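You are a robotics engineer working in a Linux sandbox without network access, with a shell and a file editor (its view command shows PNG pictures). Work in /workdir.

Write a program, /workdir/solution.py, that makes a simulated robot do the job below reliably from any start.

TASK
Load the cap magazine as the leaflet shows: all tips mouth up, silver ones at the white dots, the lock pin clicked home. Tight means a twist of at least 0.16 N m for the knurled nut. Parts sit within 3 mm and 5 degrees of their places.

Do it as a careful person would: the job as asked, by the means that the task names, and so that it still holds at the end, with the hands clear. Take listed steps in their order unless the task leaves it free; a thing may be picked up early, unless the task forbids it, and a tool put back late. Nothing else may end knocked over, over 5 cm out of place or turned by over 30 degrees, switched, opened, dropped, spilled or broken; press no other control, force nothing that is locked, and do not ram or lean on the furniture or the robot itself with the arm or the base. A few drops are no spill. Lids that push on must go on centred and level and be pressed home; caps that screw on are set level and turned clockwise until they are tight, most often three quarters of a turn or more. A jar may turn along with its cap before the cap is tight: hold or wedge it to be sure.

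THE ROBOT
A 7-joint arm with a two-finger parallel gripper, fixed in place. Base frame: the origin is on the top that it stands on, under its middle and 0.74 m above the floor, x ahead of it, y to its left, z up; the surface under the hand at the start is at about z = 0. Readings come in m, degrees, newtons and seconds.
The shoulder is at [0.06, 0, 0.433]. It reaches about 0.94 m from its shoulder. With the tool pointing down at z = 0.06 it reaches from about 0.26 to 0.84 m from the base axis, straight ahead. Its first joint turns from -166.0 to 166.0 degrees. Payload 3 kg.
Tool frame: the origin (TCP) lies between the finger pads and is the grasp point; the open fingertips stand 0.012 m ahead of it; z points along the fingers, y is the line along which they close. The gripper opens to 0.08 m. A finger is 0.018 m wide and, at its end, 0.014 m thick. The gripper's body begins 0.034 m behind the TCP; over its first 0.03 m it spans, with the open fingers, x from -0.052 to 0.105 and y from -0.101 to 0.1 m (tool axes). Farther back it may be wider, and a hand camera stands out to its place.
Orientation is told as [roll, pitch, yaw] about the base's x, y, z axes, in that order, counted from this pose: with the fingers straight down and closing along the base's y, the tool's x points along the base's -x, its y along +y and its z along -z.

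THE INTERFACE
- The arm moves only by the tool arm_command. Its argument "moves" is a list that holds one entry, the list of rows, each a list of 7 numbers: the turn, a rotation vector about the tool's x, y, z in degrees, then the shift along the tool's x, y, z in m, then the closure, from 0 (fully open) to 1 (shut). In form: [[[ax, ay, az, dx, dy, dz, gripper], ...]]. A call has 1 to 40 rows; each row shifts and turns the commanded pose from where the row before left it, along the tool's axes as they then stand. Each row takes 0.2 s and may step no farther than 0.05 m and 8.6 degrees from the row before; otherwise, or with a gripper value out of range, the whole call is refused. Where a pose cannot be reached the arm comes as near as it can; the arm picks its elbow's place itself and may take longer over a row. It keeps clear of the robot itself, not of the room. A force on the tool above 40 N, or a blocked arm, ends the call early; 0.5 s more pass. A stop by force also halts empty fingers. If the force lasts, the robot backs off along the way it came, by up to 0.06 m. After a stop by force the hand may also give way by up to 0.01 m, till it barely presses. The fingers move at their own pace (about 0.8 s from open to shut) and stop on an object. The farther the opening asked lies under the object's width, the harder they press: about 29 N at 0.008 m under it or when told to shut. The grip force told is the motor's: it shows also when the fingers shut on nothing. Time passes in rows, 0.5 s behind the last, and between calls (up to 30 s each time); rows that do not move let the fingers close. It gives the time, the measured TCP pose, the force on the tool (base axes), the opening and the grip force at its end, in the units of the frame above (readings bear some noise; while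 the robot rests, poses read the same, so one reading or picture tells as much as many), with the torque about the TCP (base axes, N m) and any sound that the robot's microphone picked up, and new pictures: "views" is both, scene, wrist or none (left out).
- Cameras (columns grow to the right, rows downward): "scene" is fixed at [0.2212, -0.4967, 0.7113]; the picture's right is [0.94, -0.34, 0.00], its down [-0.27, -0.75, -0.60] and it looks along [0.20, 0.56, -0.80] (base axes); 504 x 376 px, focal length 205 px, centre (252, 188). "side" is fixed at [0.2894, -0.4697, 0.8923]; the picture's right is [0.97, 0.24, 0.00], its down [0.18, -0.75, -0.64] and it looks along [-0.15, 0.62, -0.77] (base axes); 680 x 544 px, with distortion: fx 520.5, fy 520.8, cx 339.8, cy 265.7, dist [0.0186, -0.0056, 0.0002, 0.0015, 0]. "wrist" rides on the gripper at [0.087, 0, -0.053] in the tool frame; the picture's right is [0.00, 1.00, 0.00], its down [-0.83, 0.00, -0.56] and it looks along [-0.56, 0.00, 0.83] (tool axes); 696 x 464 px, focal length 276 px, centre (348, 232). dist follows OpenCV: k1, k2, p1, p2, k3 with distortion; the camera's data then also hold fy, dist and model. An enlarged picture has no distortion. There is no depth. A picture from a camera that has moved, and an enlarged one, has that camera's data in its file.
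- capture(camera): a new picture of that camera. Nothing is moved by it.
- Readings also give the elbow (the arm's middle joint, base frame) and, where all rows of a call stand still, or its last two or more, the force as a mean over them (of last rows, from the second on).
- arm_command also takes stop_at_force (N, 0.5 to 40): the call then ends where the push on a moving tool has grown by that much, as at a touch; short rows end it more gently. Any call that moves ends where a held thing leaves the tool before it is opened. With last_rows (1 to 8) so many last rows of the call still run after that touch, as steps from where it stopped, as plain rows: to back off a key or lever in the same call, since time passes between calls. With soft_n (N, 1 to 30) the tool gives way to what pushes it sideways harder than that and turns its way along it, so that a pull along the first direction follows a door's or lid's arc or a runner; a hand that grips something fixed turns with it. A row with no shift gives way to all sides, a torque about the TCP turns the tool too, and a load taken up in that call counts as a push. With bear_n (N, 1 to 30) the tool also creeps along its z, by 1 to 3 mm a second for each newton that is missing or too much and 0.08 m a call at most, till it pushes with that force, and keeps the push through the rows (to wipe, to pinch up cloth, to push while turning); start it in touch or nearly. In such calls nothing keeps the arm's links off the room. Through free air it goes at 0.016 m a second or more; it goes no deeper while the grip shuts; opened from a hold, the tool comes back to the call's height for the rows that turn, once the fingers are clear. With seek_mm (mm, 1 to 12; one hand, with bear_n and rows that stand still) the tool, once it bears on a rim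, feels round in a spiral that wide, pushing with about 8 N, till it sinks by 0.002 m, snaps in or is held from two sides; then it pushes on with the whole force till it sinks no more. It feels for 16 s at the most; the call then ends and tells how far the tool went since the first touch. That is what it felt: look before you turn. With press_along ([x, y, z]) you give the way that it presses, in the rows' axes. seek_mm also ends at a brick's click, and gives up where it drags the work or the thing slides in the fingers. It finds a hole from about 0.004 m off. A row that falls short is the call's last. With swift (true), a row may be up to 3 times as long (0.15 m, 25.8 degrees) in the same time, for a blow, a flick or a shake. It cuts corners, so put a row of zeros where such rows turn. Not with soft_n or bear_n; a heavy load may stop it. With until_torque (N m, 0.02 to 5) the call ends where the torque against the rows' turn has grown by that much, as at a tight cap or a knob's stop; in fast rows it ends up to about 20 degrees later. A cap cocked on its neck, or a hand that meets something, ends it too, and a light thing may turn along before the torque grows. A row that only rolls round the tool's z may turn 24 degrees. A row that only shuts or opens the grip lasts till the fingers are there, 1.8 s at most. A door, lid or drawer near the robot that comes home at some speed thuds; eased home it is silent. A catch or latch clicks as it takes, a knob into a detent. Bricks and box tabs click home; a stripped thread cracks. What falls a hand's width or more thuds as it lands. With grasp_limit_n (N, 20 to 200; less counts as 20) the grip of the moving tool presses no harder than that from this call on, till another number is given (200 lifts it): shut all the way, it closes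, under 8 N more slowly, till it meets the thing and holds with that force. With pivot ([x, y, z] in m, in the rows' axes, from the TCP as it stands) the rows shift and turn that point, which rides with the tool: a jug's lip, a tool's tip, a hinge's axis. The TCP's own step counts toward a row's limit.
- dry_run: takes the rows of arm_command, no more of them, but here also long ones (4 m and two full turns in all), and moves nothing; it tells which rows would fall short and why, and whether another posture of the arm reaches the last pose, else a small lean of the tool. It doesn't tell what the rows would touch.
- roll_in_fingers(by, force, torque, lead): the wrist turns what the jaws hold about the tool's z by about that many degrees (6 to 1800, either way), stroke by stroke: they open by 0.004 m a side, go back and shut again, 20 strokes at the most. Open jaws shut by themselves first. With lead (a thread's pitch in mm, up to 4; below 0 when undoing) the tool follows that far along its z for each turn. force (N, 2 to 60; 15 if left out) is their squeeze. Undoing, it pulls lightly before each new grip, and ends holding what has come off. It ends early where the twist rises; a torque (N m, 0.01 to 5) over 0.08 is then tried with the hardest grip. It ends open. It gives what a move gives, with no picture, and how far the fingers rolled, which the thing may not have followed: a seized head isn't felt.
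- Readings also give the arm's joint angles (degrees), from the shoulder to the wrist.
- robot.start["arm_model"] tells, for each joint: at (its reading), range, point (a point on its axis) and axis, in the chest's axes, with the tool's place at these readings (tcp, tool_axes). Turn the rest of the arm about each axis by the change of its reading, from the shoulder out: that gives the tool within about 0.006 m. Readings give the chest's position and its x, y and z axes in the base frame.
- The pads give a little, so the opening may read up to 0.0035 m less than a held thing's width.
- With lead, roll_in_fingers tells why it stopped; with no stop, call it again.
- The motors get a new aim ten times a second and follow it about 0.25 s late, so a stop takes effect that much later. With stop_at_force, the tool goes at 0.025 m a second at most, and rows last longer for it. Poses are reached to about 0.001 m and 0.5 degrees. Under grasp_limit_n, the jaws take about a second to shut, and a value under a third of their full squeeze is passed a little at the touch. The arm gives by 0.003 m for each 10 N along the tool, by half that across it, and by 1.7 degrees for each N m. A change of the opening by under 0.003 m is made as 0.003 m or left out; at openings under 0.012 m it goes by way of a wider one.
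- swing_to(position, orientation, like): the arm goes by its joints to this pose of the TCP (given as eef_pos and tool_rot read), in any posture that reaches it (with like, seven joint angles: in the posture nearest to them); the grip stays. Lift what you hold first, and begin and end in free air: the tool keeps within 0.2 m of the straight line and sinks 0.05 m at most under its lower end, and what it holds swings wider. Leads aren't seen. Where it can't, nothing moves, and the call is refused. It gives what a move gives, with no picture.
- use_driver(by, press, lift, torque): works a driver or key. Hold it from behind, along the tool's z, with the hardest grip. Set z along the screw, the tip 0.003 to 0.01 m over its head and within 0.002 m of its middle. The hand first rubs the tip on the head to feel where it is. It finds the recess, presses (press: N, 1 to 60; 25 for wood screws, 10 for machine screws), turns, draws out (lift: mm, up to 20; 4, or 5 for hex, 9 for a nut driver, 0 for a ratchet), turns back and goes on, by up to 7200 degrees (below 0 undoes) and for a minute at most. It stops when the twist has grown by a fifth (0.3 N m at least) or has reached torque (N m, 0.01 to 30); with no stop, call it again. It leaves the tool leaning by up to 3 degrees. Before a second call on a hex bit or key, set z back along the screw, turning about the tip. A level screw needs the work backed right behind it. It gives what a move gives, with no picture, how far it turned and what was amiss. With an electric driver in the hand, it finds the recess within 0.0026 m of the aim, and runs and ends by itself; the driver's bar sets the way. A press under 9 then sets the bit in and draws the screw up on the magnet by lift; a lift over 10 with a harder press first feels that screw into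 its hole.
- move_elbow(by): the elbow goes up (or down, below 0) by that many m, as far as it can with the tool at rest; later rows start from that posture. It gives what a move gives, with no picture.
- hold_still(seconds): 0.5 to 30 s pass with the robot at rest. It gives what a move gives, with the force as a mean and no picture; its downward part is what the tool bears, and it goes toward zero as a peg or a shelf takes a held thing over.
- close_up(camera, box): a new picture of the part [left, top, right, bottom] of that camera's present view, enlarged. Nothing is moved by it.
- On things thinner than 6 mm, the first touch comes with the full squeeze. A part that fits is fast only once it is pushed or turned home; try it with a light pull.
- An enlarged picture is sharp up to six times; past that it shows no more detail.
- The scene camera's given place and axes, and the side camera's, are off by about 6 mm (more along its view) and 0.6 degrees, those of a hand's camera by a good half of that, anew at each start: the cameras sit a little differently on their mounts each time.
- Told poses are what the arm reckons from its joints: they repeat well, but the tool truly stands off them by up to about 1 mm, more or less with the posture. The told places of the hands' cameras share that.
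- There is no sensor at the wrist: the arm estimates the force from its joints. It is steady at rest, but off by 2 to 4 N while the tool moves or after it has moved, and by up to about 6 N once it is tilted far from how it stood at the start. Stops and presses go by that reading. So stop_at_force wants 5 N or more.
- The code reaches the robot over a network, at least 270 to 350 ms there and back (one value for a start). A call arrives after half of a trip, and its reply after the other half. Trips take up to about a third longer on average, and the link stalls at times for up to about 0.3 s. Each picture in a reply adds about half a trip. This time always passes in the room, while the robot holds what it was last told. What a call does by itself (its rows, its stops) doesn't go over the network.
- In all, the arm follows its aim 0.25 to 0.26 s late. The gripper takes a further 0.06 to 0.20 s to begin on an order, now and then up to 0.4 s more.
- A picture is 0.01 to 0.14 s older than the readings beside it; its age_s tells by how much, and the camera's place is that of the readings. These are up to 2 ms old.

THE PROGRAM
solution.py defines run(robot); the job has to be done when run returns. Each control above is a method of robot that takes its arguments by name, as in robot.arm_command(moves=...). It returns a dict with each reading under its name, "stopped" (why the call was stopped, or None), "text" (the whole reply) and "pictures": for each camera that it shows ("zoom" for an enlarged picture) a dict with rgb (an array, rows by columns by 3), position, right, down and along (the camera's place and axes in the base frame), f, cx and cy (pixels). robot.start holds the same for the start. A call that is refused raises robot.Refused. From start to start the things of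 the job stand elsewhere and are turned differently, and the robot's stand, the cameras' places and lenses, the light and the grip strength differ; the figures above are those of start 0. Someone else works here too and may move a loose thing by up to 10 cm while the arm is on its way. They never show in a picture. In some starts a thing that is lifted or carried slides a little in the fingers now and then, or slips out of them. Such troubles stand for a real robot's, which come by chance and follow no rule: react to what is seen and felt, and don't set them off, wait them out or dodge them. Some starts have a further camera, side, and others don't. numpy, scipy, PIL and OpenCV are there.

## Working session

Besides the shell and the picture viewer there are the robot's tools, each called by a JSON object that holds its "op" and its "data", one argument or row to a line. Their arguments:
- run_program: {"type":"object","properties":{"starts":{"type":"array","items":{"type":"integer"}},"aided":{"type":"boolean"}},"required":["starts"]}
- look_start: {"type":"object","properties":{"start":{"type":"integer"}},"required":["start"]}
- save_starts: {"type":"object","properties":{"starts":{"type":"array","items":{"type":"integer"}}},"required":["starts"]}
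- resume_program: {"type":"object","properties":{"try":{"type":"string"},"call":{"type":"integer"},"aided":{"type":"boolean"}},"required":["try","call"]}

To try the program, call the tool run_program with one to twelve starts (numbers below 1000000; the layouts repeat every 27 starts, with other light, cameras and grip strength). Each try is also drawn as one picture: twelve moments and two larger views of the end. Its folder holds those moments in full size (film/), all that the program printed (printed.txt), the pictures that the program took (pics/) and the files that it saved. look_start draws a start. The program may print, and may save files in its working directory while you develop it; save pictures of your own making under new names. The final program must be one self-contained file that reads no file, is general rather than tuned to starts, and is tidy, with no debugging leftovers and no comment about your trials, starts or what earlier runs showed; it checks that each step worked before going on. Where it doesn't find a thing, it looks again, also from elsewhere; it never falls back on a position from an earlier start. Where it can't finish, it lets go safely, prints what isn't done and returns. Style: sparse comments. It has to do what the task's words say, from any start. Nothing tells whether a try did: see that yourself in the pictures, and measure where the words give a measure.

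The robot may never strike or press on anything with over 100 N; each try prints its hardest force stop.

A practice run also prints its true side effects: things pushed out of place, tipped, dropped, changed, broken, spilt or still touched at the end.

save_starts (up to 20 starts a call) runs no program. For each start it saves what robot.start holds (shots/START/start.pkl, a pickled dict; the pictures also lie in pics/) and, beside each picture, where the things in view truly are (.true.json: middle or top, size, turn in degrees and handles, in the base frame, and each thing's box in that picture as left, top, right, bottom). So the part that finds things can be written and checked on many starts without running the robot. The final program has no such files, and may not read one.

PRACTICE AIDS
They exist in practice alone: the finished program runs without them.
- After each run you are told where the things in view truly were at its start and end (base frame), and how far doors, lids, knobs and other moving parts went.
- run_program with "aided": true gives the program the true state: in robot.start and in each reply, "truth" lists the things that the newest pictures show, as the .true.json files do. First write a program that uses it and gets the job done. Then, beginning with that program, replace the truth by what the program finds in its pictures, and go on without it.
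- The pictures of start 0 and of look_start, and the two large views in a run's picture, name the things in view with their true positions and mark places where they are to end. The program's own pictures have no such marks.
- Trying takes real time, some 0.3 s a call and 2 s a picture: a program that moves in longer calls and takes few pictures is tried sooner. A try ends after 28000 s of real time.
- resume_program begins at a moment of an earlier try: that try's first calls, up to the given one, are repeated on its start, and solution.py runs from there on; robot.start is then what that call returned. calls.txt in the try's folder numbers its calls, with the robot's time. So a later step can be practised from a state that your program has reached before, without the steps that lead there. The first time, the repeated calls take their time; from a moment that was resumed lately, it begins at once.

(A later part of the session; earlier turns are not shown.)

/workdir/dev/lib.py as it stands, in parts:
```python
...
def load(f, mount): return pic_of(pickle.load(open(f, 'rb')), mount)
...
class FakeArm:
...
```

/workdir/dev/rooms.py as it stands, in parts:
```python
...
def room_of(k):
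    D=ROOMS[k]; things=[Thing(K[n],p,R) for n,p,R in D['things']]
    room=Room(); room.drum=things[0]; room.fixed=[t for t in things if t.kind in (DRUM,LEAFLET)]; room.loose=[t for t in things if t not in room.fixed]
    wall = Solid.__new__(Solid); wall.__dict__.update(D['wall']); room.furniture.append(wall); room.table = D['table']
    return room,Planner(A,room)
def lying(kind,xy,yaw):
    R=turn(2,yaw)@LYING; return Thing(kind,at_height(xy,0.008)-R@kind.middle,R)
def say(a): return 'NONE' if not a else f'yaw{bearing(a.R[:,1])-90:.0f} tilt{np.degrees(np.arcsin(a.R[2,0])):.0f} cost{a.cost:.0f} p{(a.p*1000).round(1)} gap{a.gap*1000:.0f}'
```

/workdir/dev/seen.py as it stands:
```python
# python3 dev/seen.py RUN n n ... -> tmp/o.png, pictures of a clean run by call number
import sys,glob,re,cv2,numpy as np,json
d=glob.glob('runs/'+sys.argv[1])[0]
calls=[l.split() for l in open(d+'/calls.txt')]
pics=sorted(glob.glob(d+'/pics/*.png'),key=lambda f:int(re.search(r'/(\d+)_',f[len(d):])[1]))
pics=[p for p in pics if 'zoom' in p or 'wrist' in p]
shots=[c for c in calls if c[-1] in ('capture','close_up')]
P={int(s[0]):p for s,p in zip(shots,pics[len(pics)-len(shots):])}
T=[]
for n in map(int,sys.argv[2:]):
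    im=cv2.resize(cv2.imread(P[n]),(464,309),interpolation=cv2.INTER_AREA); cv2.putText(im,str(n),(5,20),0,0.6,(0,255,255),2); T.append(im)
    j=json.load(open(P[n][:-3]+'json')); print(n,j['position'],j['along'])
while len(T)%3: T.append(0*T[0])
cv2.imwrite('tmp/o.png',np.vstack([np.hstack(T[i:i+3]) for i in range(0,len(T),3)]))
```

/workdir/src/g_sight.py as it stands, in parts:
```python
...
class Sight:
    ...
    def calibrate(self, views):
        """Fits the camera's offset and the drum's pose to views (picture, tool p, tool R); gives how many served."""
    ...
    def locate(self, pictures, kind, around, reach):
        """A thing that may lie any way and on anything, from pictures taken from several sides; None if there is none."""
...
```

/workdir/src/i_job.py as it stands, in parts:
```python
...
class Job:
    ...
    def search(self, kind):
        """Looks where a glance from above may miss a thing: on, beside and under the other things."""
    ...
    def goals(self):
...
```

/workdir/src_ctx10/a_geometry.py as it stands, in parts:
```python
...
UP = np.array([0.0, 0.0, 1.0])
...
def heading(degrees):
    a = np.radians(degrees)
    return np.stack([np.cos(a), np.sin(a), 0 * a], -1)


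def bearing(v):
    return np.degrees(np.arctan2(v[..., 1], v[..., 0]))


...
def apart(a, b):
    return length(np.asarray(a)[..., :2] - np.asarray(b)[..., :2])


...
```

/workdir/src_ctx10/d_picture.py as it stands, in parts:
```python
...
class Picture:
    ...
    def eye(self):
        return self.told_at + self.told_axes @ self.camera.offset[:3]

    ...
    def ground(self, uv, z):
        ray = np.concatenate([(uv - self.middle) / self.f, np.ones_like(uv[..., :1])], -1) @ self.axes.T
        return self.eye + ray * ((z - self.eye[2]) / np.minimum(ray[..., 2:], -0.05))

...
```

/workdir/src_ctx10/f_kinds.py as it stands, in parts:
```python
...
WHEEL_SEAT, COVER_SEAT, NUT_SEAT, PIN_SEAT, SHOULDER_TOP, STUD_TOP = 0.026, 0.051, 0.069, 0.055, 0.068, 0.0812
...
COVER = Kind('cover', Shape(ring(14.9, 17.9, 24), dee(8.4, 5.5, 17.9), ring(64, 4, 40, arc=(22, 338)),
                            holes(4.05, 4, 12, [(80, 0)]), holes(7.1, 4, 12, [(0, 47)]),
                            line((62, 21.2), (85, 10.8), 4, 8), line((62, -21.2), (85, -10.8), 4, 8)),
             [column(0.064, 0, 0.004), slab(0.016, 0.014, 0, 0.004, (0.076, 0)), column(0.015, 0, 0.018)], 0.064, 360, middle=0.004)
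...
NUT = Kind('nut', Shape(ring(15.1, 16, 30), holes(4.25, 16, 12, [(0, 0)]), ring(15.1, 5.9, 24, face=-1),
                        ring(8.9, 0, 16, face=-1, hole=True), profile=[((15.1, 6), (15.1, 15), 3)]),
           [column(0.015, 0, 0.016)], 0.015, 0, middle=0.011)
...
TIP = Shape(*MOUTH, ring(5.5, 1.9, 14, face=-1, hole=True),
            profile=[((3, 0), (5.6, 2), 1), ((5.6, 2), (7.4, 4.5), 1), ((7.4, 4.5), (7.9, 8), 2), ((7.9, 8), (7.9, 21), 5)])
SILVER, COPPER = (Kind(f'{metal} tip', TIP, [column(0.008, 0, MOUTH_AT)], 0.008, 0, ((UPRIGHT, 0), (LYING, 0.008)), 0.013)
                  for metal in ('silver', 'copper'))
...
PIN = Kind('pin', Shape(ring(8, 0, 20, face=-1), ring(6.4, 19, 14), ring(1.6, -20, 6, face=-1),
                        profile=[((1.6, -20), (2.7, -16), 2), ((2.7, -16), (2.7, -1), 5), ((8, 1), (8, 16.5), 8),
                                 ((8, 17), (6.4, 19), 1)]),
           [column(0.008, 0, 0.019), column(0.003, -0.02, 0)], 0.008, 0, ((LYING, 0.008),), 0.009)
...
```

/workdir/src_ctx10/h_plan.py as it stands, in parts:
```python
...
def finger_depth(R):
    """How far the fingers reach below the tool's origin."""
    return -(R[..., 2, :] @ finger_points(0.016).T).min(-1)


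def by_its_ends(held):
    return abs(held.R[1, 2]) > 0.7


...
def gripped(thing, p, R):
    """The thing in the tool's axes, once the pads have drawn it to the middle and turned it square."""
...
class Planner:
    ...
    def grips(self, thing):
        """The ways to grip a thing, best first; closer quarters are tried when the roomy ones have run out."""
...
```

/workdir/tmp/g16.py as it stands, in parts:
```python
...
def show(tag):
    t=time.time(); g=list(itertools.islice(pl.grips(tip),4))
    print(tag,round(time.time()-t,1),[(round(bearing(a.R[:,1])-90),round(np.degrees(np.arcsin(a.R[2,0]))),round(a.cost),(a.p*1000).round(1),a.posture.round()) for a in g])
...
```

```bash
cd /workdir && cat src/*.py > solution.py; cp -r src src_ctx11; cat src/b_robot.py | head -60; python3 - <<'E'
calls=[l.split() for l in open('/workdir/runs/066_start169/calls.txt')]
print(' '.join(c[0]+':'+c[-1][:5] for c in calls[385:450]))
print(' '.join(c[0]+':'+c[-1][:5] for c in calls[1545:1620]))
E
```

```text
# ---------------------------------------------------------------- the robot's shape and kinematics

SHOULDER = np.array([0.06, 0.0, 0.433])
UPPER_ARM, FOREARM = np.array([0.0825, 0, 0.316]), np.array([-0.0825, 0, 0.384])
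WRIST_TO_TOOL = np.array([-0.088, 0, 0.207])
LIMITS = np.array([[-164, 164], [-99, 99], [-164, 164], [6, 174], [-164, 164], [-33, 179], [-209, 119]], float)
FULL_GAP = 0.08
PAD = np.array([0, 0, 0.0036])
CAMERA_AT = np.array([0.0868, 0, -0.0534])
CAMERA_AXES = np.array([[0, -0.8268, -0.5625], [1, 0, 0], [0, -0.5625, 0.8268]])

# Balls (x, y, z, r in mm) on each link, from the shoulder to the hand.
LINK_BALLS = [np.array(balls) / 1000 for balls in (
    [(0, -75, 0, 58), (0, -35, -60, 60)],
    [(0, 75, 0, 58), (0, 35, 60, 60), (0, 0, 120, 58), (0, 0, 180, 58)],
    [(-82, 0, -80, 60), (-40, 35, -35, 58), (0, 60, 0, 55)],
    [(0, -60, 0, 55), (-40, -35, 40, 58), (-82, 0, 90, 58)],
    [(0, 0, -230, 58), (0, 40, -180, 50), (0, 80, -130, 34), (0, 90, -80, 36), (0, 80, -5, 53), (0, 30, 0, 50)],
    [(0, -5, 0, 50), (-45, 0, 0, 50), (-88, 0, -35, 50), (-88, 0, 15, 48)],
    [(0, 0, -135, 48), (0, -70, -125, 28), (0, 78, -108, 26), (0, -75, -68, 36), (0, 75, -68, 36),
     (93, 0, -65, 26), (-40, 0, -64, 26)])]
BALL_RADII = np.concatenate([b[:, 3] for b in LINK_BALLS])
BALL_LINK = np.concatenate([[i] * len(b) for i, b in enumerate(LINK_BALLS)])
BALL_PAIRS = np.nonzero((BALL_LINK[None] - BALL_LINK[:, None] >= 3)
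                        | ((BALL_LINK[None] == 6) & (BALL_LINK[:, None] == 4)))
OUTER_BALLS = (BALL_LINK >= 2) & (np.arange(len(BALL_LINK)) < len(BALL_LINK) - 4)
STAND = [slab(0.175, 0.175, 0.068, 0.101, (-0.028, 0.044)), column(0.112, 0, 0.07), column(0.076, 0.1, 0.24, SHOULDER),
         slab(0.092, 0.085, 0.1, 0.24, (-0.005, 0)), column(0.06, 0.24, 0.49, SHOULDER), column(0.04, 0.1, 1.5, (-0.17, 0.175))]
TABLE = slab(2, 2, -0.1, 0)
LEVERS = np.array([0.6, 0.65, 0.5, 0.5, 0.25, 0.25, 0.12]) * np.pi / 180


def shell(lo, hi, step):
    """Points on the faces of a box given in mm."""
    axes = [np.linspace(a, b, int(np.ceil((b - a) / step)) + 1) for a, b in zip(lo, hi)]
    P = np.stack(np.meshgrid(*axes), -1).reshape(-1, 3)
    return P[((P == lo) | (P == hi)).any(1)] / 1000


FINGER = np.vstack([shell((-9, 0, -5), (9, 14, 9.5), 7.5), shell((-6.5, 0, 12), (6.5, 14, 12.3), 14),
                    shell((-10, 11, -15), (10, 20, -14), 10), shell((-11, 12, -34), (11, 26, -22), 14)])
FINGER_OUTLINES = [shell((-10, -0.5, -6), (10, 15, 13), 30),
                   np.vstack([shell((-10, 3, -6), (10, 15, -5), 30), shell((-12, 10, -36), (12, 27, -20), 30)])]
CAMERA_BODY = shell((-17, -14, -26), (17, 14, 1), 14) @ CAMERA_AXES.T + CAMERA_AT
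HAND = np.vstack([shell((-20, -101, -42), (20, 101, -34), 11), shell((-24, -101, -106), (24, 101, -56), 26),
                  shell((-53, -18, -84), (-30, 18, -45), 13), shell((30, -8, -92), (75, 8, -68), 16), CAMERA_BODY])


def finger_points(gap):
    finger = FINGER + [0, gap / 2, 0]
    return np.vstack([finger, finger * [1, -1, 1]])


def place_points(points, p, R):
    return p[..., None, :] + points @ np.swapaxes(R, -1, -2)


def chain(q):
    """The place and axes of each link for joint readings q."""
    R1 = turn(2, q[..., 0])
386:arm_c 387:hold_ 388:arm_c 389:hold_ 390:arm_c 391:arm_c 392:hold_ 393:arm_c 394:arm_c 395:close 396:arm_c 397:arm_c 398:swing 399:swing 400:dry_r 401:arm_c 402:close 403:arm_c 404:hold_ 405:arm_c 406:arm_c 407:hold_ 408:arm_c 409:arm_c 410:hold_ 411:close 412:swing 413:swing 414:dry_r 415:hold_ 416:close 417:arm_c 418:hold_ 419:close 420:arm_c 421:hold_ 422:arm_c 423:arm_c 424:arm_c 425:hold_ 426:arm_c 427:hold_ 428:swing 429:hold_ 430:close 431:close 432:close 433:close 434:close 435:close 436:close 437:close 438:close 439:close 440:close 441:swing 442:hold_ 443:captu 444:close 445:close 446:close 447:close 448:swing 449:hold_ 450:captu
1546:hold_ 1547:captu 1548:close 1549:swing 1550:hold_ 1551:captu 1552:close 1553:swing 1554:hold_ 1555:close 1556:swing 1557:hold_ 1558:close 1559:swing 1560:hold_ 1561:close 1562:swing 1563:hold_ 1564:close 1565:swing 1566:hold_ 1567:close 1568:swing 1569:hold_ 1570:close 1571:swing 1572:hold_ 1573:close 1574:swing 1575:hold_ 1576:close 1577:swing 1578:hold_ 1579:close 1580:arm_c 1581:swing 1582:swing 1583:dry_r 1584:arm_c 1585:close 1586:arm_c 1587:hold_ 1588:arm_c 1589:hold_ 1590:arm_c 1591:hold_ 1592:arm_c 1593:arm_c 1594:arm_c 1595:hold_ 1596:arm_c 1597:arm_c 1598:hold_ 1599:arm_c 1600:swing 1601:swing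 1602:hold_ 1603:close 1604:close 1605:close 1606:close 1607:close 1608:close 1609:close 1610:close 1611:close 1612:close 1613:close 1614:swing 1615:hold_ 1616:captu 1617:close 1618:close 1619:close 1620:swing
```

```bash
cd /workdir && python3 dev/seen.py 066_start169 419 430 751 1585 1603 1675 >/dev/null; python3 - <<'E'
calls=[l.split() for l in open('/workdir/runs/066_start169/calls.txt')]
print(' '.join(c[0]+':'+c[-1][:5] for c in calls[700:760]))
E
```

```text
701:hold_ 702:arm_c 703:arm_c 704:hold_ 705:close 706:swing 707:swing 708:swing 709:dry_r 710:hold_ 711:close 712:arm_c 713:hold_ 714:close 715:arm_c 716:hold_ 717:arm_c 718:hold_ 719:arm_c 720:hold_ 721:arm_c 722:arm_c 723:arm_c 724:hold_ 725:arm_c 726:arm_c 727:hold_ 728:arm_c 729:arm_c 730:close 731:arm_c 732:hold_ 733:arm_c 734:swing 735:swing 736:hold_ 737:close 738:close 739:close 740:close 741:close 742:close 743:close 744:close 745:close 746:close 747:close 748:swing 749:hold_ 750:captu 751:close 752:close 753:close 754:swing 755:hold_ 756:captu 757:close 758:close 759:close 760:close
```

View /workdir/tmp/o.png

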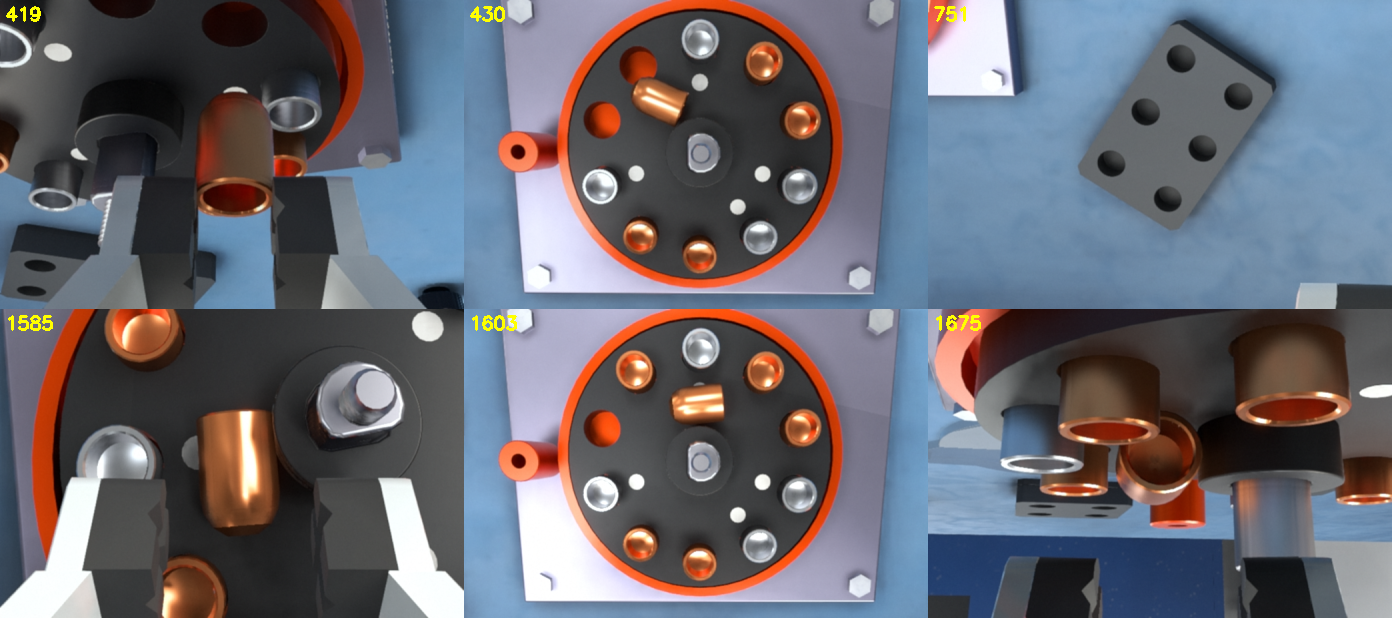

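```bash
cd /workdir && cat src/f_kinds.py; cat dev/rooms.py; cat dev/mkr.py; cat x.sh; ls dev runs/*/room.pkl | tr '\n' ' '
```

```text
# ---------------------------------------------------------------- the things

POCKETS = 18 + 36 * np.arange(10)
DOTTED = (18, 126, 162, 270)
POCKET_RING, POST_AT, MOUTH_AT = 0.047, 0.08, 0.0228
WHEEL_SEAT, COVER_SEAT, NUT_SEAT, PIN_SEAT, SHOULDER_TOP, STUD_TOP = 0.026, 0.051, 0.069, 0.055, 0.068, 0.0812


def holes(r, z, n, places):
    return np.vstack([ring(r, z, n, at, hole=True) for at in places])


UPRIGHT, LYING = turn(1, [0, 90])


class Kind:
    """rests: (axes, height of the origin) on a flat top; period: how it repeats about its axis, 0 if it is round."""

    def __init__(self, name, shape, solids, radius, period, rests=((UPRIGHT, 0),), middle=0.0):
        self.name, self.shape, self.solids, self.radius, self.period = name, shape, solids, radius, period
        self.rests, self.middle = rests, middle * UP
        self.corners = np.vstack([s.corners for s in solids])
        self.extent = length(self.corners - self.middle).max()


DRUM = Kind('drum', Shape(ring(67.8, 32, 48), ring(63.3, 32, 30, hole=True), ring(8.8, 50.5, 20, (80, 0)),
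                          holes(3, 50.5, 12, [(80, 0)]), rectangle(97.3, 77.3, 11.6, 9, 4)),
            [slab(0.0973, 0.0773, 0, 0.0116), column(0.068, 0, 0.032), column(0.008, 0, SHOULDER_TOP),
             column(0.004, 0, STUD_TOP), column(0.0088, 0, 0.0505, (POST_AT, 0)),
             *(column(0.007, 0, 0.018, (x, y)) for x in (-0.089, 0.089) for y in (-0.067, 0.067))], 0.068, 360, middle=0.032)
WHEEL = Kind('wheel', Shape(ring(60.3, 13.2, 30), holes(8.3, 13.2, 8, 47 * heading(POCKETS)[:, :2]),
                            holes(3.6, 13.3, 12, 31 * heading(DOTTED)[:, :2]), ring(14.9, 25, 12), dee(8.4, 5.5, 25)),
             [column(0.0605, 0, 0.0132), column(0.015, 0, 0.025)], 0.06, 360, middle=0.013)
COVER = Kind('cover', Shape(ring(14.9, 17.9, 24), dee(8.4, 5.5, 17.9), ring(64, 4, 40, arc=(22, 338)),
                            holes(4.05, 4, 12, [(80, 0)]), holes(7.1, 4, 12, [(0, 47)]),
                            line((62, 21.2), (85, 10.8), 4, 8), line((62, -21.2), (85, -10.8), 4, 8)),
             [column(0.064, 0, 0.004), slab(0.016, 0.014, 0, 0.004, (0.076, 0)), column(0.015, 0, 0.018)], 0.064, 360, middle=0.004)
COVER_RIM = np.vstack([0.064 * heading(np.arange(0, 360, 10)), COVER.solids[1].corners])
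NUT = Kind('nut', Shape(ring(15.1, 16, 30), holes(4.25, 16, 12, [(0, 0)]), ring(15.1, 5.9, 24, face=-1),
                        ring(8.9, 0, 16, face=-1, hole=True), profile=[((15.1, 6), (15.1, 15), 3)]),
           [column(0.015, 0, 0.016)], 0.015, 0, middle=0.011)
MOUTH = ring(7.75, 22.8, 24), holes(6.25, 22.8, 20, [(0, 0)])
TIP = Shape(*MOUTH, ring(5.5, 1.9, 14, face=-1, hole=True),
            profile=[((3, 0), (5.6, 2), 1), ((5.6, 2), (7.4, 4.5), 1), ((7.4, 4.5), (7.9, 8), 2), ((7.9, 8), (7.9, 21), 5)])
SILVER, COPPER = (Kind(f'{metal} tip', TIP, [column(0.008, 0, MOUTH_AT)], 0.008, 0, ((UPRIGHT, 0), (LYING, 0.008)), 0.013)
                  for metal in ('silver', 'copper'))
SUNK_TIP = Kind('tip', Shape(*MOUTH, profile=[((7.9, 14), (7.9, 21), 3)]),
                [column(0.008, 0.015, MOUTH_AT)], 0.008, 0, middle=0.019)
PIN = Kind('pin', Shape(ring(8, 0, 20, face=-1), ring(6.4, 19, 14), ring(1.6, -20, 6, face=-1),
                        profile=[((1.6, -20), (2.7, -16), 2), ((2.7, -16), (2.7, -1), 5), ((8, 1), (8, 16.5), 8),
                                 ((8, 17), (6.4, 19), 1)]),
           [column(0.008, 0, 0.019), column(0.003, -0.02, 0)], 0.008, 0, ((LYING, 0.008),), 0.009)
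SUNK_PIN = Kind('pin', Shape(ring(8, 0, 20, face=-1), ring(6.4, 19, 14), profile=[((8, 1), (8, 16.5), 8), ((8, 17), (6.4, 19), 1)]),
                [column(0.008, 0, 0.019)], 0.008, 0, middle=0.009)
HOLES = {'long block': [(x, y) for x in (-20, 20) for y in (-40, 0, 40)],
         'square block': [(x, y) for x in (-20, 20) for y in (-20, 20)]}
LONG_BLOCK = Kind('long block', Shape(rectangle(36, 57, 15, 14, 6), holes(8.6, 15, 8, HOLES['long block'])),
                  [slab(0.036, 0.057, 0, 0.015)], 0.038, 180, middle=0.015)
SQUARE_BLOCK = Kind('square block', Shape(rectangle(36, 36, 15, 12, 6), holes(8.6, 15, 8, HOLES['square block'])),
                    [slab(0.037, 0.037, 0, 0.015)], 0.038, 90, middle=0.015)
PIN_BLOCK = Kind('pin block', Shape(rectangle(20, 20, 21, 10, 5), holes(3.6, 21, 10, [(0, 0)])),
                 [slab(0.02, 0.02, 0, 0.021)], 0.022, 90, middle=0.021)
CLUTTER = Kind('something', None, [column(0.015, 0, 0.028)], 0.015, 0)
LEAFLET = Kind('leaflet', None, [Solid([(1, 0, 0), (-1, 0, 0), (0, -265, 156.5), (0, 265, 36.5), UP],
                                       [(x, *yz) for x in (-0.215, 0.215)
                                        for yz in ((-0.006, 0), (0.154, 0.272), (0.2, 0))])], 0.2, 360)
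BLOCKS = LONG_BLOCK, SQUARE_BLOCK, PIN_BLOCK
WANTED = {WHEEL: 1, SILVER: 4, COPPER: 6, COVER: 1, NUT: 1, PIN: 1}


class Thing:
    def __init__(self, kind, p, R):
        self.kind, self.p, self.R, self.slid = kind, p, R, False

    @property
    def middle(self):
        return self.p + self.R @ self.kind.middle

    @property
    def solids(self):
        return [s.placed(self.p, self.R) for s in self.kind.solids]

    @property
    def yaw(self):
        return bearing(self.R[:, 0])

    @property
    def in_a_hole(self):
        return self.kind.shape is TIP and self.R[2, 2] > 0.99 and self.p[2] > 0.002

    def moved(self, p, R):
        return Thing(self.kind, p + R @ self.p, R @ self.R)

    def seen_from(self, p, R):
        return Thing(self.kind, (self.p - p) @ R, R.T @ self.R)


class Room:
    """What is known to be where."""

    def __init__(self):
        self.furniture = [*STAND, TABLE]
        self.drum, self.fixed, self.loose = None, [], []
        self.table, self.unconfirmed = None, []

    def solids(self, *but):
        return self.furniture + [s for t in self.fixed + self.loose if t not in but for s in t.solids]

    def all(self, *kinds):
        return [t for t in self.loose if t.kind in kinds]

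    def seated(self, kind):
        return next((t for t in self.fixed if t.kind is kind), None)

    def floor(self, p, below, *but):
        """The height of the highest top at p that lies lower than below."""
        return max(s.high[2] for s in self.solids(*but)
                   if s is TABLE or (s.high[2] < below and s.distance(at_height(p, s.high[2] - 0.001)[None])[0] < 0))

    def on_drum(self, thing):
        return thing.middle[2] > 0.028 and apart(thing.middle, self.drum.p) < 0.075

    def misses_at(self, p, reach):
        """How often a thing that was believed near p was not found there from close by."""
        return sum(length(p - at) < reach for at in self.unconfirmed)

    def missing(self):
        return [k for k, n in WANTED.items() if sum(t.kind is k for t in self.fixed + self.loose) < n]


exec(open('/workdir/dev/lib.py').read())
K = {k.name: k for k in (DRUM, LEAFLET, CLUTTER, *BLOCKS, *WANTED)}
ROOMS={}
for f in sorted(glob.glob('/workdir/runs/0[3-9]*_start*/room.pkl')):
    try: D=pickle.load(open(f,'rb'))
    except Exception: continue
    if len(D['things'])>15 and 'table' in D: ROOMS[int(f.split('start')[1].split('/')[0])%27]=D
class A: q=np.array([0,0,0,150,0,30,0.]); p=np.array([.4,0,.2])
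def room_of(k):
    D=ROOMS[k]; things=[Thing(K[n],p,R) for n,p,R in D['things']]
    room=Room(); room.drum=things[0]; room.fixed=[t for t in things if t.kind in (DRUM,LEAFLET)]; room.loose=[t for t in things if t not in room.fixed]
    wall = Solid.__new__(Solid); wall.__dict__.update(D['wall']); room.furniture.append(wall); room.table = D['table']
    return room,Planner(A,room)
def lying(kind,xy,yaw):
    R=turn(2,yaw)@LYING; return Thing(kind,at_height(xy,0.008)-R@kind.middle,R)
def say(a): return 'NONE' if not a else f'yaw{bearing(a.R[:,1])-90:.0f} tilt{np.degrees(np.arcsin(a.R[2,0])):.0f} cost{a.cost:.0f} p{(a.p*1000).round(1)} gap{a.gap*1000:.0f}'
# python3 dev/mkr.py RUN DONE [extra.py] -> solution.py that resumes the job with DONE goals fitted
import sys,pickle,base64,os
run,done=sys.argv[1],int(sys.argv[2])
import glob
d=open(glob.glob(f'/workdir/runs/{run}')[0]+'/room.pkl','rb').read()
extra=open('/workdir/dev/'+sys.argv[3]+'.py').read() if len(sys.argv)>3 else 'def before(job): pass\n'
open('/workdir/dev/r.py','w').write(f'''
import base64
D = pickle.loads(base64.b64decode({base64.b64encode(d)!r}))
{extra}
def run(robot):
    robot.start['pictures'] = robot.capture(camera='wrist')['pictures']
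    job = Job(robot); room = job.room; job.arm.n = 0
    K = {{k.name: k for k in (DRUM, LEAFLET, CLUTTER, *BLOCKS, *WANTED)}}
    things = [Thing(K[n], p, R) for n, p, R in D['things']]
    room.drum = things[0]; room.fixed = [t for t in things if t.kind in (DRUM, LEAFLET)]
    wall = Solid.__new__(Solid); wall.__dict__.update(D['wall']); room.furniture.append(wall); room.table = D['table']
    job.sight.camera.offset = D['mount']
    room.fixed += job.goals()[:{done}]
    room.loose = [t for t in things if t.kind in BLOCKS]
    job.surveyed = 1
    job.arm.closure = 1 - job.arm.gap / 0.08
    job.arm.move(job.arm.aim + 0.05 * UP)
    before(job)
    job.look_round = job.calibrate = lambda: None
    survey = job.survey
    def first(): job.survey = survey; job.take_stock()
    job.survey = first
    try: job.work()
    except (Trouble, Overtime) as e: print("Stopped", repr(e))
    job.withdraw(); log('END real', round(time.time() - T0))
''')
os.system('/workdir/x.sh r')
#!/bin/bash
# dev build: sources + logging hooks (+ an experiment that overrides run)
cd /workdir; cat src/*.py dev/hook.py ${1:+dev/$1.py} > solution.py
runs/024_start39/room.pkl runs/025_start15/room.pkl runs/025_start23/room.pkl runs/025_start25/room.pkl runs/025_start5/room.pkl runs/026_start3/room.pkl runs/027_start15/room.pkl runs/027_start23/room.pkl runs/027_start3/room.pkl runs/027_start5/room.pkl runs/030_start15/room.pkl runs/030_start23/room.pkl runs/030_start24/room.pkl runs/030_start5/room.pkl runs/031_start0/room.pkl runs/031_start1/room.pkl runs/031_start11/room.pkl runs/031_start2/room.pkl runs/031_start24/room.pkl runs/031_start5/room.pkl runs/031_start6/room.pkl runs/031_start9/room.pkl runs/033_start0/room.pkl runs/033_start2/room.pkl runs/033_start24/room.pkl runs/033_start5/room.pkl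 runs/033_start6/room.pkl runs/033_start9/room.pkl runs/036_start0/room.pkl runs/036_start10/room.pkl runs/036_start12/room.pkl runs/036_start13/room.pkl runs/036_start14/room.pkl runs/036_start4/room.pkl runs/036_start7/room.pkl runs/036_start8/room.pkl runs/044_start16/room.pkl runs/044_start17/room.pkl runs/044_start18/room.pkl runs/044_start19/room.pkl runs/044_start20/room.pkl runs/044_start21/room.pkl runs/044_start22/room.pkl runs/044_start25/room.pkl runs/044_start26/room.pkl runs/046_start55/room.pkl runs/046_start57/room.pkl runs/046_start65/room.pkl runs/046_start67/room.pkl runs/046_start69/room.pkl runs/046_start70/room.pkl runs/046_start77/room.pkl runs/047_start81/room.pkl runs/047_start83/room.pkl runs/047_start85/room.pkl runs/047_start86/room.pkl runs/047_start87/room.pkl runs/047_start88/room.pkl runs/047_start89/room.pkl runs/047_start90/room.pkl runs/047_start91/room.pkl runs/047_start93/room.pkl runs/048_start83/room.pkl runs/048_start90/room.pkl runs/048_start93/room.pkl runs/048_start94/room.pkl runs/053_start108/room.pkl runs/053_start109/room.pkl runs/053_start110/room.pkl runs/053_start111/room.pkl runs/053_start112/room.pkl runs/053_start113/room.pkl runs/053_start114/room.pkl runs/053_start115/room.pkl runs/053_start116/room.pkl runs/053_start117/room.pkl runs/053_start118/room.pkl runs/053_start119/room.pkl runs/060_start120/room.pkl runs/060_start121/room.pkl runs/060_start122/room.pkl runs/060_start123/room.pkl runs/060_start124/room.pkl runs/060_start125/room.pkl runs/060_start126/room.pkl runs/060_start127/room.pkl runs/060_start128/room.pkl runs/060_start129/room.pkl runs/060_start130/room.pkl runs/060_start131/room.pkl runs/061_start132/room.pkl runs/061_start133/room.pkl runs/061_start134/room.pkl runs/061_start135/room.pkl runs/061_start136/room.pkl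 runs/061_start137/room.pkl runs/061_start138/room.pkl runs/061_start139/room.pkl runs/061_start140/room.pkl runs/061_start141/room.pkl runs/061_start142/room.pkl runs/061_start143/room.pkl runs/064_start159/room.pkl  dev: base.py check.py chk.py common.py e1.py e10.py e11.py e12.py e13.py e2.py e3.py e4.py e5.py e6.py e7.py e8.py e9.py end.py f.sh fit.py hook.py kin.py layouts.pkl leaf.py lib.py mklay.py mkr.py plan.py r.py roomonly.py rooms.py s1.py s2.py seen.py short.py sum.py t1.py t2.py unused.py vshort.py wh.py 
```

```bash
cd /workdir && cat > tmp/onwheel.py <<'E'
exec(open('/workdir/dev/rooms.py').read())
import sys,time
def setup(k,n):
    room,pl=room_of(k); room.loose=[]
    j=Job.__new__(Job); j.room=room
    room.fixed+=j.goals()[:1+n]
    return room,pl
def tip_on(room,r,a,yaw):
    d=room.drum; t=lying(COPPER,d.p+r*d.R@heading(a),d.yaw+a+yaw); t.p=t.p+(WHEEL_SEAT+0.0132)*UP; return t
def desc(t,g):
    if not g: return 'NONE'
    h=gripped(t,g.p,g.R); return say(g)+(' ends' if by_its_ends(h) else ' side')+f' low{1000*(g.p[2]-finger_depth(g.R)):.1f}'
if __name__=='__main__':
    room,pl=setup(169%27,9)
    print([round(bearing((t.p-room.drum.p)@room.drum.R)) for t in room.fixed if t.kind.shape is TIP])
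    for r,a,yaw in [(.0235,270,90),(.025,270,90),(.027,270,90),(.030,270,90),(.0235,280,90),(.0235,288,90),(.027,288,90),(.028,306,180),(.028,288,180),(.026,288,60),(.026,270,60)]:
        t=tip_on(room,r,a,yaw); room.loose=[t]; t0=time.time()
        G=list(itertools.islice(pl.grips(t),3))
        print(r,a,yaw,f'{time.time()-t0:.1f}s'); [print('    ',desc(t,g)) for g in G]
E
python3 tmp/onwheel.py
```

```text
[18, 126, 162, -90, 54, 90, -162, -126, -54]
0.0235 270 90 0.3s
     yaw-225 tilt46 cost171 p[463.8 105.3  54.4] gap37 ends low41.2
     yaw-45 tilt0 cost175 p[465.7 103.5  53.5] gap37 ends low41.2
     yaw-225 tilt0 cost178 p[465.7 103.5  53.5] gap37 ends low41.2
0.025 270 90 0.3s
     yaw-225 tilt46 cost171 p[462.8 106.4  54.4] gap37 ends low41.2
     yaw-225 tilt41 cost182 p[462.9 106.2  54.7] gap37 ends low41.2
     yaw-225 tilt51 cost196 p[462.6 106.5  54.2] gap37 ends low41.2
0.027 270 90 3.3s
     yaw-225 tilt51 cost198 p[461.2 107.9  54.2] gap37 ends low41.2
     yaw-225 tilt46 cost280 p[461.3 107.8  54.4] gap30 ends low41.2
     yaw-225 tilt49 cost290 p[461.3 107.9  54.2] gap30 ends low41.2
0.03 270 90 4.5s
     yaw-225 tilt46 cost299 p[462.  107.1  54.4] gap30 ends low41.2
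     yaw-225 tilt43 cost306 p[462.1 107.   54.6] gap30 ends low41.2
     yaw-225 tilt49 cost311 p[462.  107.2  54.2] gap30 ends low41.2
0.0235 280 90 0.4s
     yaw-222 tilt46 cost192 p[461.1 102.4  54.4] gap37 ends low41.2
     yaw-222 tilt41 cost204 p[461.2 102.3  54.7] gap37 ends low41.2
     yaw-222 tilt51 cost219 p[460.9 102.6  54.2] gap37 ends low41.2
0.0235 288 90 5.0s
     yaw-27 tilt43 cost298 p[464.   98.   54.6] gap30 ends low41.2
     yaw-27 tilt40 cost308 p[463.9  98.   54.8] gap30 ends low41.2
     yaw-35 tilt-8 cost317 p[461.1  98.8  54.3] gap30 ends low41.2
0.027 288 90 4.0s
     yaw-27 tilt43 cost322 p[464.5  97.8  54.6] gap30 ends low41.2
     yaw-27 tilt40 cost331 p[464.4  97.8  54.8] gap30 ends low41.2
     yaw-35 tilt1 cost333 p[461.7  97.7  53.6] gap30 ends low41.2
0.028 306 180 0.3s
     yaw-16 tilt0 cost74 p[455.9  92.7  53.5] gap30 side low41.2
     yaw-196 tilt0 cost81 p[455.9  92.7  53.5] gap30 side low41.2
     yaw-196 tilt46 cost82 p[453.4  93.4  54.4] gap30 side low41.2
0.028 288 180 0.3s
     yaw-207 tilt41 cost71 p[455.9 100.3  54.7] gap30 side low41.2
     yaw-20 tilt0 cost79 p[458.   99.2  53.5] gap30 side low41.2
     yaw-200 tilt46 cost81 p[455.6 100.1  54.4] gap30 side low41.2
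0.026 288 60 4.1s
     yaw-147 tilt55 cost284 p[442.8  93.4  59.3] gap24 side low46.5
     yaw33 tilt-35 cost302 p[447.7  96.6  61.2] gap24 side low47.4
     yaw-147 tilt58 cost303 p[442.7  93.4  60.9] gap24 side low48.2
0.026 270 60 4.1s
     yaw-179 tilt55 cost314 p[450.5 106.   59.3] gap24 side low46.5
     yaw-189 tilt55 cost316 p[450.5 106.5  59.3] gap24 side low46.5
     yaw-179 tilt58 cost334 p[450.4 106.   60.9] gap24 side low48.2
```

```bash
cd /workdir && cat src/d_picture.py dev/lib.py dev/roomonly.py; sed -n '/^def match_in_space/,/^def /p' src/e_shapes.py; sed -n '/^def clearance/,/^def /p' src/*.py
```

```text
# ---------------------------------------------------------------- pictures

class Camera:
    """The hand camera: where the robot believes it (at, axes, in the tool's axes), and its offset from there."""

    def __init__(self, first):
        self.f, self.size = first['f'], np.array(np.shape(first['rgb'])[1::-1])
        self.at, self.axes, self.offset = CAMERA_AT, CAMERA_AXES, np.zeros(6)


class Picture:
    def __init__(self, data, camera, gap):
        self.rgb, self.camera, self.gap = np.asarray(data['rgb']), camera, gap
        self.size = np.array(self.rgb.shape[1::-1])
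        self.f, self.middle = data['f'], np.array([data['cx'], data['cy']], float)
        u, _, v = np.linalg.svd(np.stack([data['right'], data['down'], data['along']], 1).astype(float))
        self.told_at, self.told_axes = np.array(data['position'], float), u @ v
        self.tool_R = self.told_axes @ camera.axes.T
        self.tool_p = self.told_at - self.tool_R @ camera.at

    @property
    def eye(self):
        return self.told_at + self.told_axes @ self.camera.offset[:3]

    @property
    def axes(self):
        return self.told_axes @ spin(self.camera.offset[3:])

    def project(self, P):
        d = (P - self.eye) @ self.axes
        return d[..., :2] / np.maximum(d[..., 2:], 1e-3) * self.f + self.middle

    def ground(self, uv, z):
        ray = np.concatenate([(uv - self.middle) / self.f, np.ones_like(uv[..., :1])], -1) @ self.axes.T
        return self.eye + ray * ((z - self.eye[2]) / np.minimum(ray[..., 2:], -0.05))

    def scale(self, p):
        """Pixels per metre at p."""
        return self.f / length(p - self.eye)

    def sample(self, image, uv):
        flat = (np.clip(uv, -9, 9999).reshape(-1, uv.shape[-2], 2) - 0.5).astype(np.float32)
        return cv2.remap(image, flat, None, cv2.INTER_LINEAR).reshape(uv.shape[:-1] + image.shape[2:])

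    def paint(self, mask, P, value):
        uv = self.project(P[(P - self.eye) @ self.axes[:, 2] > 0.005])
        if len(uv) > 2:
            cv2.fillConvexPoly(mask, cv2.convexHull(np.clip(uv, -2e4, 2e4).astype(np.int32)), value)

    @cached_property
    def clear(self):
        """1 where the fingers are not in the way."""
        mask = np.ones(self.rgb.shape[:2], np.float32)
        for side in (1, -1):
            for piece in FINGER_OUTLINES:
                self.paint(mask, place_points((piece + [0, self.gap / 2, 0]) * [1, side, 1], self.tool_p, self.tool_R), 0)
        return mask

    @cached_property
    def soft(self):
        return cv2.GaussianBlur(np.sqrt(self.rgb.astype(np.float32) / 255), (0, 0), 1.0)

    @cached_property
    def slopes(self):
        """The structure tensor (trace, difference, cross term) in units of the picture's grain."""
        gy, gx = np.gradient(self.soft, axis=(0, 1))
        tensor = np.stack([(gx * gx + gy * gy).sum(2), (gx * gx - gy * gy).sum(2), 2 * (gx * gy).sum(2)], -1)
        return tensor / (9 * np.percentile(tensor[::3, ::3, 0], 35) + 0.003 ** 2)

    def directions(self, blur):
        """The doubled direction of edges, of length 1 where they are distinct."""
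        tensor = cv2.GaussianBlur(self.slopes, (0, 0), max(blur / 2, 0.3))
        return cv2.GaussianBlur(tensor[..., 1:] / (tensor[..., :1] + 1), (0, 0), max(blur / 2, 0.3)) * self.clear[..., None]

    @cached_property
    def colours(self):
        """Brightness, warmth and greenness, as logarithms against the table's blue."""
        log = np.log(cv2.GaussianBlur(self.rgb, (0, 0), 0.8).astype(np.float32) + 10)
        r, g, b = np.moveaxis(log, 2, 0)
        blue = (b - r > 0.22) & (b - g > 0.06) & (g - r > 0.1) & (g > 4.1)
        if blue.mean() > 0.03:
            blue &= b - r > 0.75 * np.percentile((b - r)[blue], 70)
        r, g, b = np.moveaxis(log - (np.median(log[blue], 0) if blue.mean() > 0.02 else np.log([115, 160, 205])), 2, 0)
        return np.stack([(r + g + b) / 3, r - b, g - (r + b) / 2], -1).astype(np.float32)

    @cached_property
    def odd(self):
        """1 where something else than the table shows."""
        coarse = np.clip(self.colours * 100 + 128, 0, 255).astype(np.uint8)
        local = self.colours - (cv2.medianBlur(coarse, 31).astype(np.float32) - 128) / 100
        bright, warm, green = np.moveaxis(self.colours, 2, 0)
        return ((abs(warm) > 0.22) | (abs(green) > 0.15) | (bright < -0.95)
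                | (local[..., 1] > 0.1) | (local[..., 0] > 0.2) & (bright > -0.2)).astype(np.uint8)

    @cached_property
    def table(self):
        """The outline of the table top in the picture."""
        _, labels = cv2.connectedComponents(cv2.erode(1 - self.odd, np.ones((5, 5), np.uint8)))
        blue = np.bincount(labels.ravel(), ((abs(self.colours[..., 1]) < 0.12) & (abs(self.colours[..., 0]) < 0.4)).ravel())
        blue[0] = 0
        mask = (blue >= 0.2 * blue.max())[labels].astype(np.uint8)
        return np.vstack(cv2.findContours(mask, cv2.RETR_EXTERNAL, cv2.CHAIN_APPROX_NONE)[0])[:, 0]


import glob, pickle, sys, time
sys.path.insert(0, '/workdir/tmp'); from mont import mont
for _f in sorted(glob.glob('/workdir/src/*.py')): exec(compile(open(_f).read(), _f, 'exec'))
np.set_printoptions(precision=4, suppress=True, linewidth=170)
def bgr(p): return p.rgb[..., ::-1].copy()
def dots(im, uv, col=(0, 255, 0), r=1.2):
    for u, v in uv.reshape(-1, 2):
        if abs(u) < 5e3 and abs(v) < 5e3: cv2.circle(im, (int((u - .5) * 16), int((v - .5) * 16)), int(r * 16), col, -1, cv2.LINE_AA, 4)
    return im
def pic_of(d, camera=None):
    if 'jpg' in d: d = dict(d, rgb=cv2.imdecode(d['jpg'], 1)[..., ::-1].copy())
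    if camera is None:
        camera = Camera(d)
        if 'camera' in d: camera.__dict__.update(d['camera'])
        elif 'mount' in d: camera.offset = d['mount']
    p = Picture(d, camera, d['gap']); p.truth = d.get('truth'); p.n = d.get('n'); p.at = d.get('at'); return p
def folder(r): return (glob.glob(f'/workdir/runs/{r}') or sorted(glob.glob(f'/workdir/runs/{r}*')))[-1]
def shots(r):
    out = {}
    with open(folder(r) + '/shots.pkl', 'rb') as f:
        while True:
            try: d = pickle.load(f); out[d['n']] = d
            except EOFError: return out
def load(f, mount): return pic_of(pickle.load(open(f, 'rb')), mount)
def show(pic, shape, p, R, im=None, col=(0, 255, 0)):
    P, _ = shape.edges(p, R, pic.eye); return dots(bgr(pic) if im is None else im, pic.project(p + P @ R.T), col)
def ortho(pic, p, R, half, res, ticks=0.01):
    g = np.arange(-half, half, res) + res / 2; X, Y = np.meshgrid(g, -g)
    im = pic.sample(bgr(pic), pic.project(p + np.stack([X, Y, 0 * X], -1) @ R.T))
    for t in np.arange(-(half // ticks), half // ticks + 1) * ticks:
        for s in np.arange(-(half // ticks), half // ticks + 1) * ticks: dots(im, np.array([t + half, s + half]) / res, (0, 255, 255) if t == 0 or s == 0 else (0, 255, 0), .9)
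    return im
LAY = pickle.load(open('/workdir/dev/layouts.pkl', 'rb'))
class FakeArm:
    class robot: start = dict(pictures=dict(wrist=dict(f=275.9, rgb=np.zeros((464, 696, 3)))))
def offline(): return Sight(FakeArm(), Room())
def run(robot):
    job = Job(robot); job.look_round(); job.calibrate(); job.survey()
def match_in_space(pictures, kind, places, turns, step):
    """For each place of a kind's middle, its best score over all pictures and the turn that gives it."""
    layer = step * 0.3 / kind.extent
    z = np.round(places[:, 2:] / layer) * layer
    streams, lookups = [], []
    for picture in pictures:
        cells, lookup = np.unique(np.round(picture.ground(picture.project(places), z) / step), axis=0, return_inverse=True)
        streams.append(edge_scores(picture, kind.shape, cells * step, turns, step, kind.middle))
        lookups.append(lookup.ravel())
    best, which = np.full(len(places), -1.0), np.zeros(len(places), int)
    for i, rows in enumerate(zip(*streams)):
        score = np.mean([row[lookup] for row, lookup in zip(rows, lookups)], 0)
        which[score > best] = i
        best = np.maximum(best, score)
    return best, turns[which]


def grid(middle, reach, step, axes=np.eye(3)[:2]):
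def clearance(P, solids, radii=0.0, cap=0.04, beneath=True):
    """The least distance of each of n sets of points or balls (n x k x 3) from the solids, or from those not beneath it."""
    out, Q = np.full(len(P), cap), np.ascontiguousarray(np.moveaxis(P, 2, 0), np.float32)
    low, high = Q.min(2) - cap - np.max(radii), Q.max(2) + cap + np.max(radii)
    if not beneath:
        low[2] += cap - 0.0005
    bounds = np.reshape([(s.low, s.high) for s in solids], (-1, 2, 3, 1))
    near = ((low < bounds[:, 1]) & (high > bounds[:, 0])).all(1)
    for k in np.nonzero(near.any(1))[0]:
        d = solids[k].distance(Q[:, near[k]].reshape(3, -1).T).reshape(-1, P.shape[1]) - radii
        out[near[k]] = np.minimum(out[near[k]], d.min(1))
    return out


# ---------------------------------------------------------------- the robot's shape and kinematics

SHOULDER = np.array([0.06, 0.0, 0.433])
UPPER_ARM, FOREARM = np.array([0.0825, 0, 0.316]), np.array([-0.0825, 0, 0.384])
WRIST_TO_TOOL = np.array([-0.088, 0, 0.207])
LIMITS = np.array([[-164, 164], [-99, 99], [-164, 164], [6, 174], [-164, 164], [-33, 179], [-209, 119]], float)
FULL_GAP = 0.08
PAD = np.array([0, 0, 0.0036])
CAMERA_AT = np.array([0.0868, 0, -0.0534])
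CAMERA_AXES = np.array([[0, -0.8268, -0.5625], [1, 0, 0], [0, -0.5625, 0.8268]])

# Balls (x, y, z, r in mm) on each link, from the shoulder to the hand.
LINK_BALLS = [np.array(balls) / 1000 for balls in (
    [(0, -75, 0, 58), (0, -35, -60, 60)],
    [(0, 75, 0, 58), (0, 35, 60, 60), (0, 0, 120, 58), (0, 0, 180, 58)],
    [(-82, 0, -80, 60), (-40, 35, -35, 58), (0, 60, 0, 55)],
    [(0, -60, 0, 55), (-40, -35, 40, 58), (-82, 0, 90, 58)],
    [(0, 0, -230, 58), (0, 40, -180, 50), (0, 80, -130, 34), (0, 90, -80, 36), (0, 80, -5, 53), (0, 30, 0, 50)],
    [(0, -5, 0, 50), (-45, 0, 0, 50), (-88, 0, -35, 50), (-88, 0, 15, 48)],
    [(0, 0, -135, 48), (0, -70, -125, 28), (0, 78, -108, 26), (0, -75, -68, 36), (0, 75, -68, 36),
     (93, 0, -65, 26), (-40, 0, -64, 26)])]
BALL_RADII = np.concatenate([b[:, 3] for b in LINK_BALLS])
BALL_LINK = np.concatenate([[i] * len(b) for i, b in enumerate(LINK_BALLS)])
BALL_PAIRS = np.nonzero((BALL_LINK[None] - BALL_LINK[:, None] >= 3)
                        | ((BALL_LINK[None] == 6) & (BALL_LINK[:, None] == 4)))
OUTER_BALLS = (BALL_LINK >= 2) & (np.arange(len(BALL_LINK)) < len(BALL_LINK) - 4)
STAND = [slab(0.175, 0.175, 0.068, 0.101, (-0.028, 0.044)), column(0.112, 0, 0.07), column(0.076, 0.1, 0.24, SHOULDER),
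         slab(0.092, 0.085, 0.1, 0.24, (-0.005, 0)), column(0.06, 0.24, 0.49, SHOULDER), column(0.04, 0.1, 1.5, (-0.17, 0.175))]
TABLE = slab(2, 2, -0.1, 0)
LEVERS = np.array([0.6, 0.65, 0.5, 0.5, 0.25, 0.25, 0.12]) * np.pi / 180


def shell(lo, hi, step):
```

```bash
cd /workdir && cat > tmp/rep.py <<'E'
exec(open('/workdir/dev/rooms.py').read())
import re,json
def clean(run):
    d=glob.glob('/workdir/runs/'+run)[0]
    calls=[l.split() for l in open(d+'/calls.txt')]
    pics=sorted(glob.glob(d+'/pics/*.png'),key=lambda f:int(re.search(r'/(\d+)_',f[len(d):])[1]))
    pics=[p for p in pics if 'zoom' in p or 'wrist' in p]
    sh=[c for c in calls if c[-1] in ('capture','close_up')]
    return {int(s[0]):p for s,p in zip(sh,pics[len(pics)-len(sh):])}
def pic(P,n,camera,gap=0):
    j=json.load(open(P[n][:-3]+'json')); j['rgb']=cv2.imread(P[n])[...,::-1].copy(); return Picture(j,camera,gap)
if __name__=='__main__':
    P=clean('066_start169'); room,pl=room_of(169%27); S=Sight(FakeArm(),room)
    print(room.drum.p,room.drum.yaw)
    for n in sorted(P):
        if n<50 or 440<n<540 or 1535<n<1590:
            p=pic(P,n,S.camera); c=p.ground(p.size/2.,0.035); print(n,round(p.f),p.eye.round(3),(c-room.drum.p).round(3)[:2]) if apart(c,room.drum.p)<0.09 else None
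E
python3 tmp/rep.py
```

```text
[0.4776 0.0893 0.    ] -134.87397407978855
5 955 [0.343 0.102 0.6  ] [-0.003 -0.001]
9 1091 [0.536 0.035 0.58 ] [0.003 0.001]
12 530 [0.412 0.077 0.274] [0.002 0.003]
15 359 [0.396 0.073 0.179] [0.001 0.003]
18 358 [0.483 0.006 0.178] [0.003 0.001]
22 359 [0.533 0.161 0.178] [0.003 0.004]
28 358 [0.433 0.165 0.178] [0.002 0.004]
31 530 [0.442 0.151 0.274] [0.002 0.003]
45 276 [0.436 0.13  0.47 ] [ 0.025 -0.028]
450 276 [0.436 0.129 0.47 ] [ 0.024 -0.026]
488 853 [0.43  0.094 0.307] [-0.046  0.001]
491 857 [ 0.308 -0.03   0.251] [-0.057 -0.01 ]
494 853 [0.308 0.216 0.251] [-0.056  0.016]
497 853 [0.39  0.076 0.315] [-0.084 -0.012]
500 853 [0.39  0.25  0.259] [-0.084 -0.002]
503 853 [0.562 0.078 0.258] [-0.072 -0.012]
506 756 [0.604 0.088 0.315] [ 0.006 -0.002]
509 753 [0.478 0.27  0.283] [ 0.004 -0.   ]
512 757 [0.352 0.088 0.316] [ 0.003 -0.002]
515 857 [0.489 0.175 0.315] [0.015 0.086]
521 853 [0.612 0.053 0.259] [0.023 0.078]
531 857 [ 0.64  -0.001  0.259] [ 0.004 -0.088]
1555 853 [0.431 0.093 0.306] [-0.045  0.002]
1558 853 [ 0.308 -0.029  0.25 ] [-0.056 -0.01 ]
1561 853 [0.308 0.216 0.25 ] [-0.056  0.016]
1564 857 [0.39  0.077 0.315] [-0.084 -0.012]
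1567 853 [0.39  0.25  0.259] [-0.085 -0.002]
1570 853 [ 0.39  -0.097  0.259] [-0.084 -0.023]
1573 757 [ 0.478 -0.04   0.315] [ 0.004 -0.003]
1576 757 [0.566 0.175 0.315] [ 0.005 -0.001]
1579 757 [0.349 0.216 0.283] [ 0.003 -0.001]
1585 1005 [0.449 0.094 0.179] [-0.019  0.013]
```

```bash
cd /workdir && cat > tmp/rep2.py <<'E'
exec(open('/workdir/tmp/rep.py').read().split("if __name__")[0])
P=clean('066_start169'); room,pl=room_of(169%27); S=Sight(FakeArm(),room)
V=[pic(P,n,S.camera) for n in (9,12,15,18,22,28,31)]
print(S.calibrate([(p,p.tool_p,p.tool_R) for p in V]),room.drum.p,room.drum.yaw,S.camera.offset)
j=Job.__new__(Job); j.room=room; base=list(room.fixed); room.loose=[t for t in room.loose if t.kind in (COVER,NUT,PIN)]
ims=[]
for n,ns in ((8,(506,509,512)),(9,(1573,1576,1579))):
    room.fixed=list(base); room.fixed=base+j.goals()[:1+n]
    pics=[pic(P,k,S.camera) for k in ns]; t0=time.time()
    t=S.locate(pics,COPPER,room.drum.middle,0.07)
    print(ns,t and (t.middle,t.R[:,2]),time.time()-t0)
    ims+=[show(p,TIP,t.p,t.R) if t else bgr(p) for p in pics]
cv2.imwrite('tmp/o.png',np.vstack([np.hstack([i[:,116:580] for i in ims[k:k+3]]) for k in (0,3)]))
E
python3 tmp/rep2.py
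```

```text
7 [0.4776 0.0876 0.    ] -135.19145092022706 [ 0.0007 -0.0024 -0.0078 -0.0024 -0.0053 -0.0066]
(506, 509, 512) None 12.644371271133423
(1573, 1576, 1579) None 13.145546197891235
```

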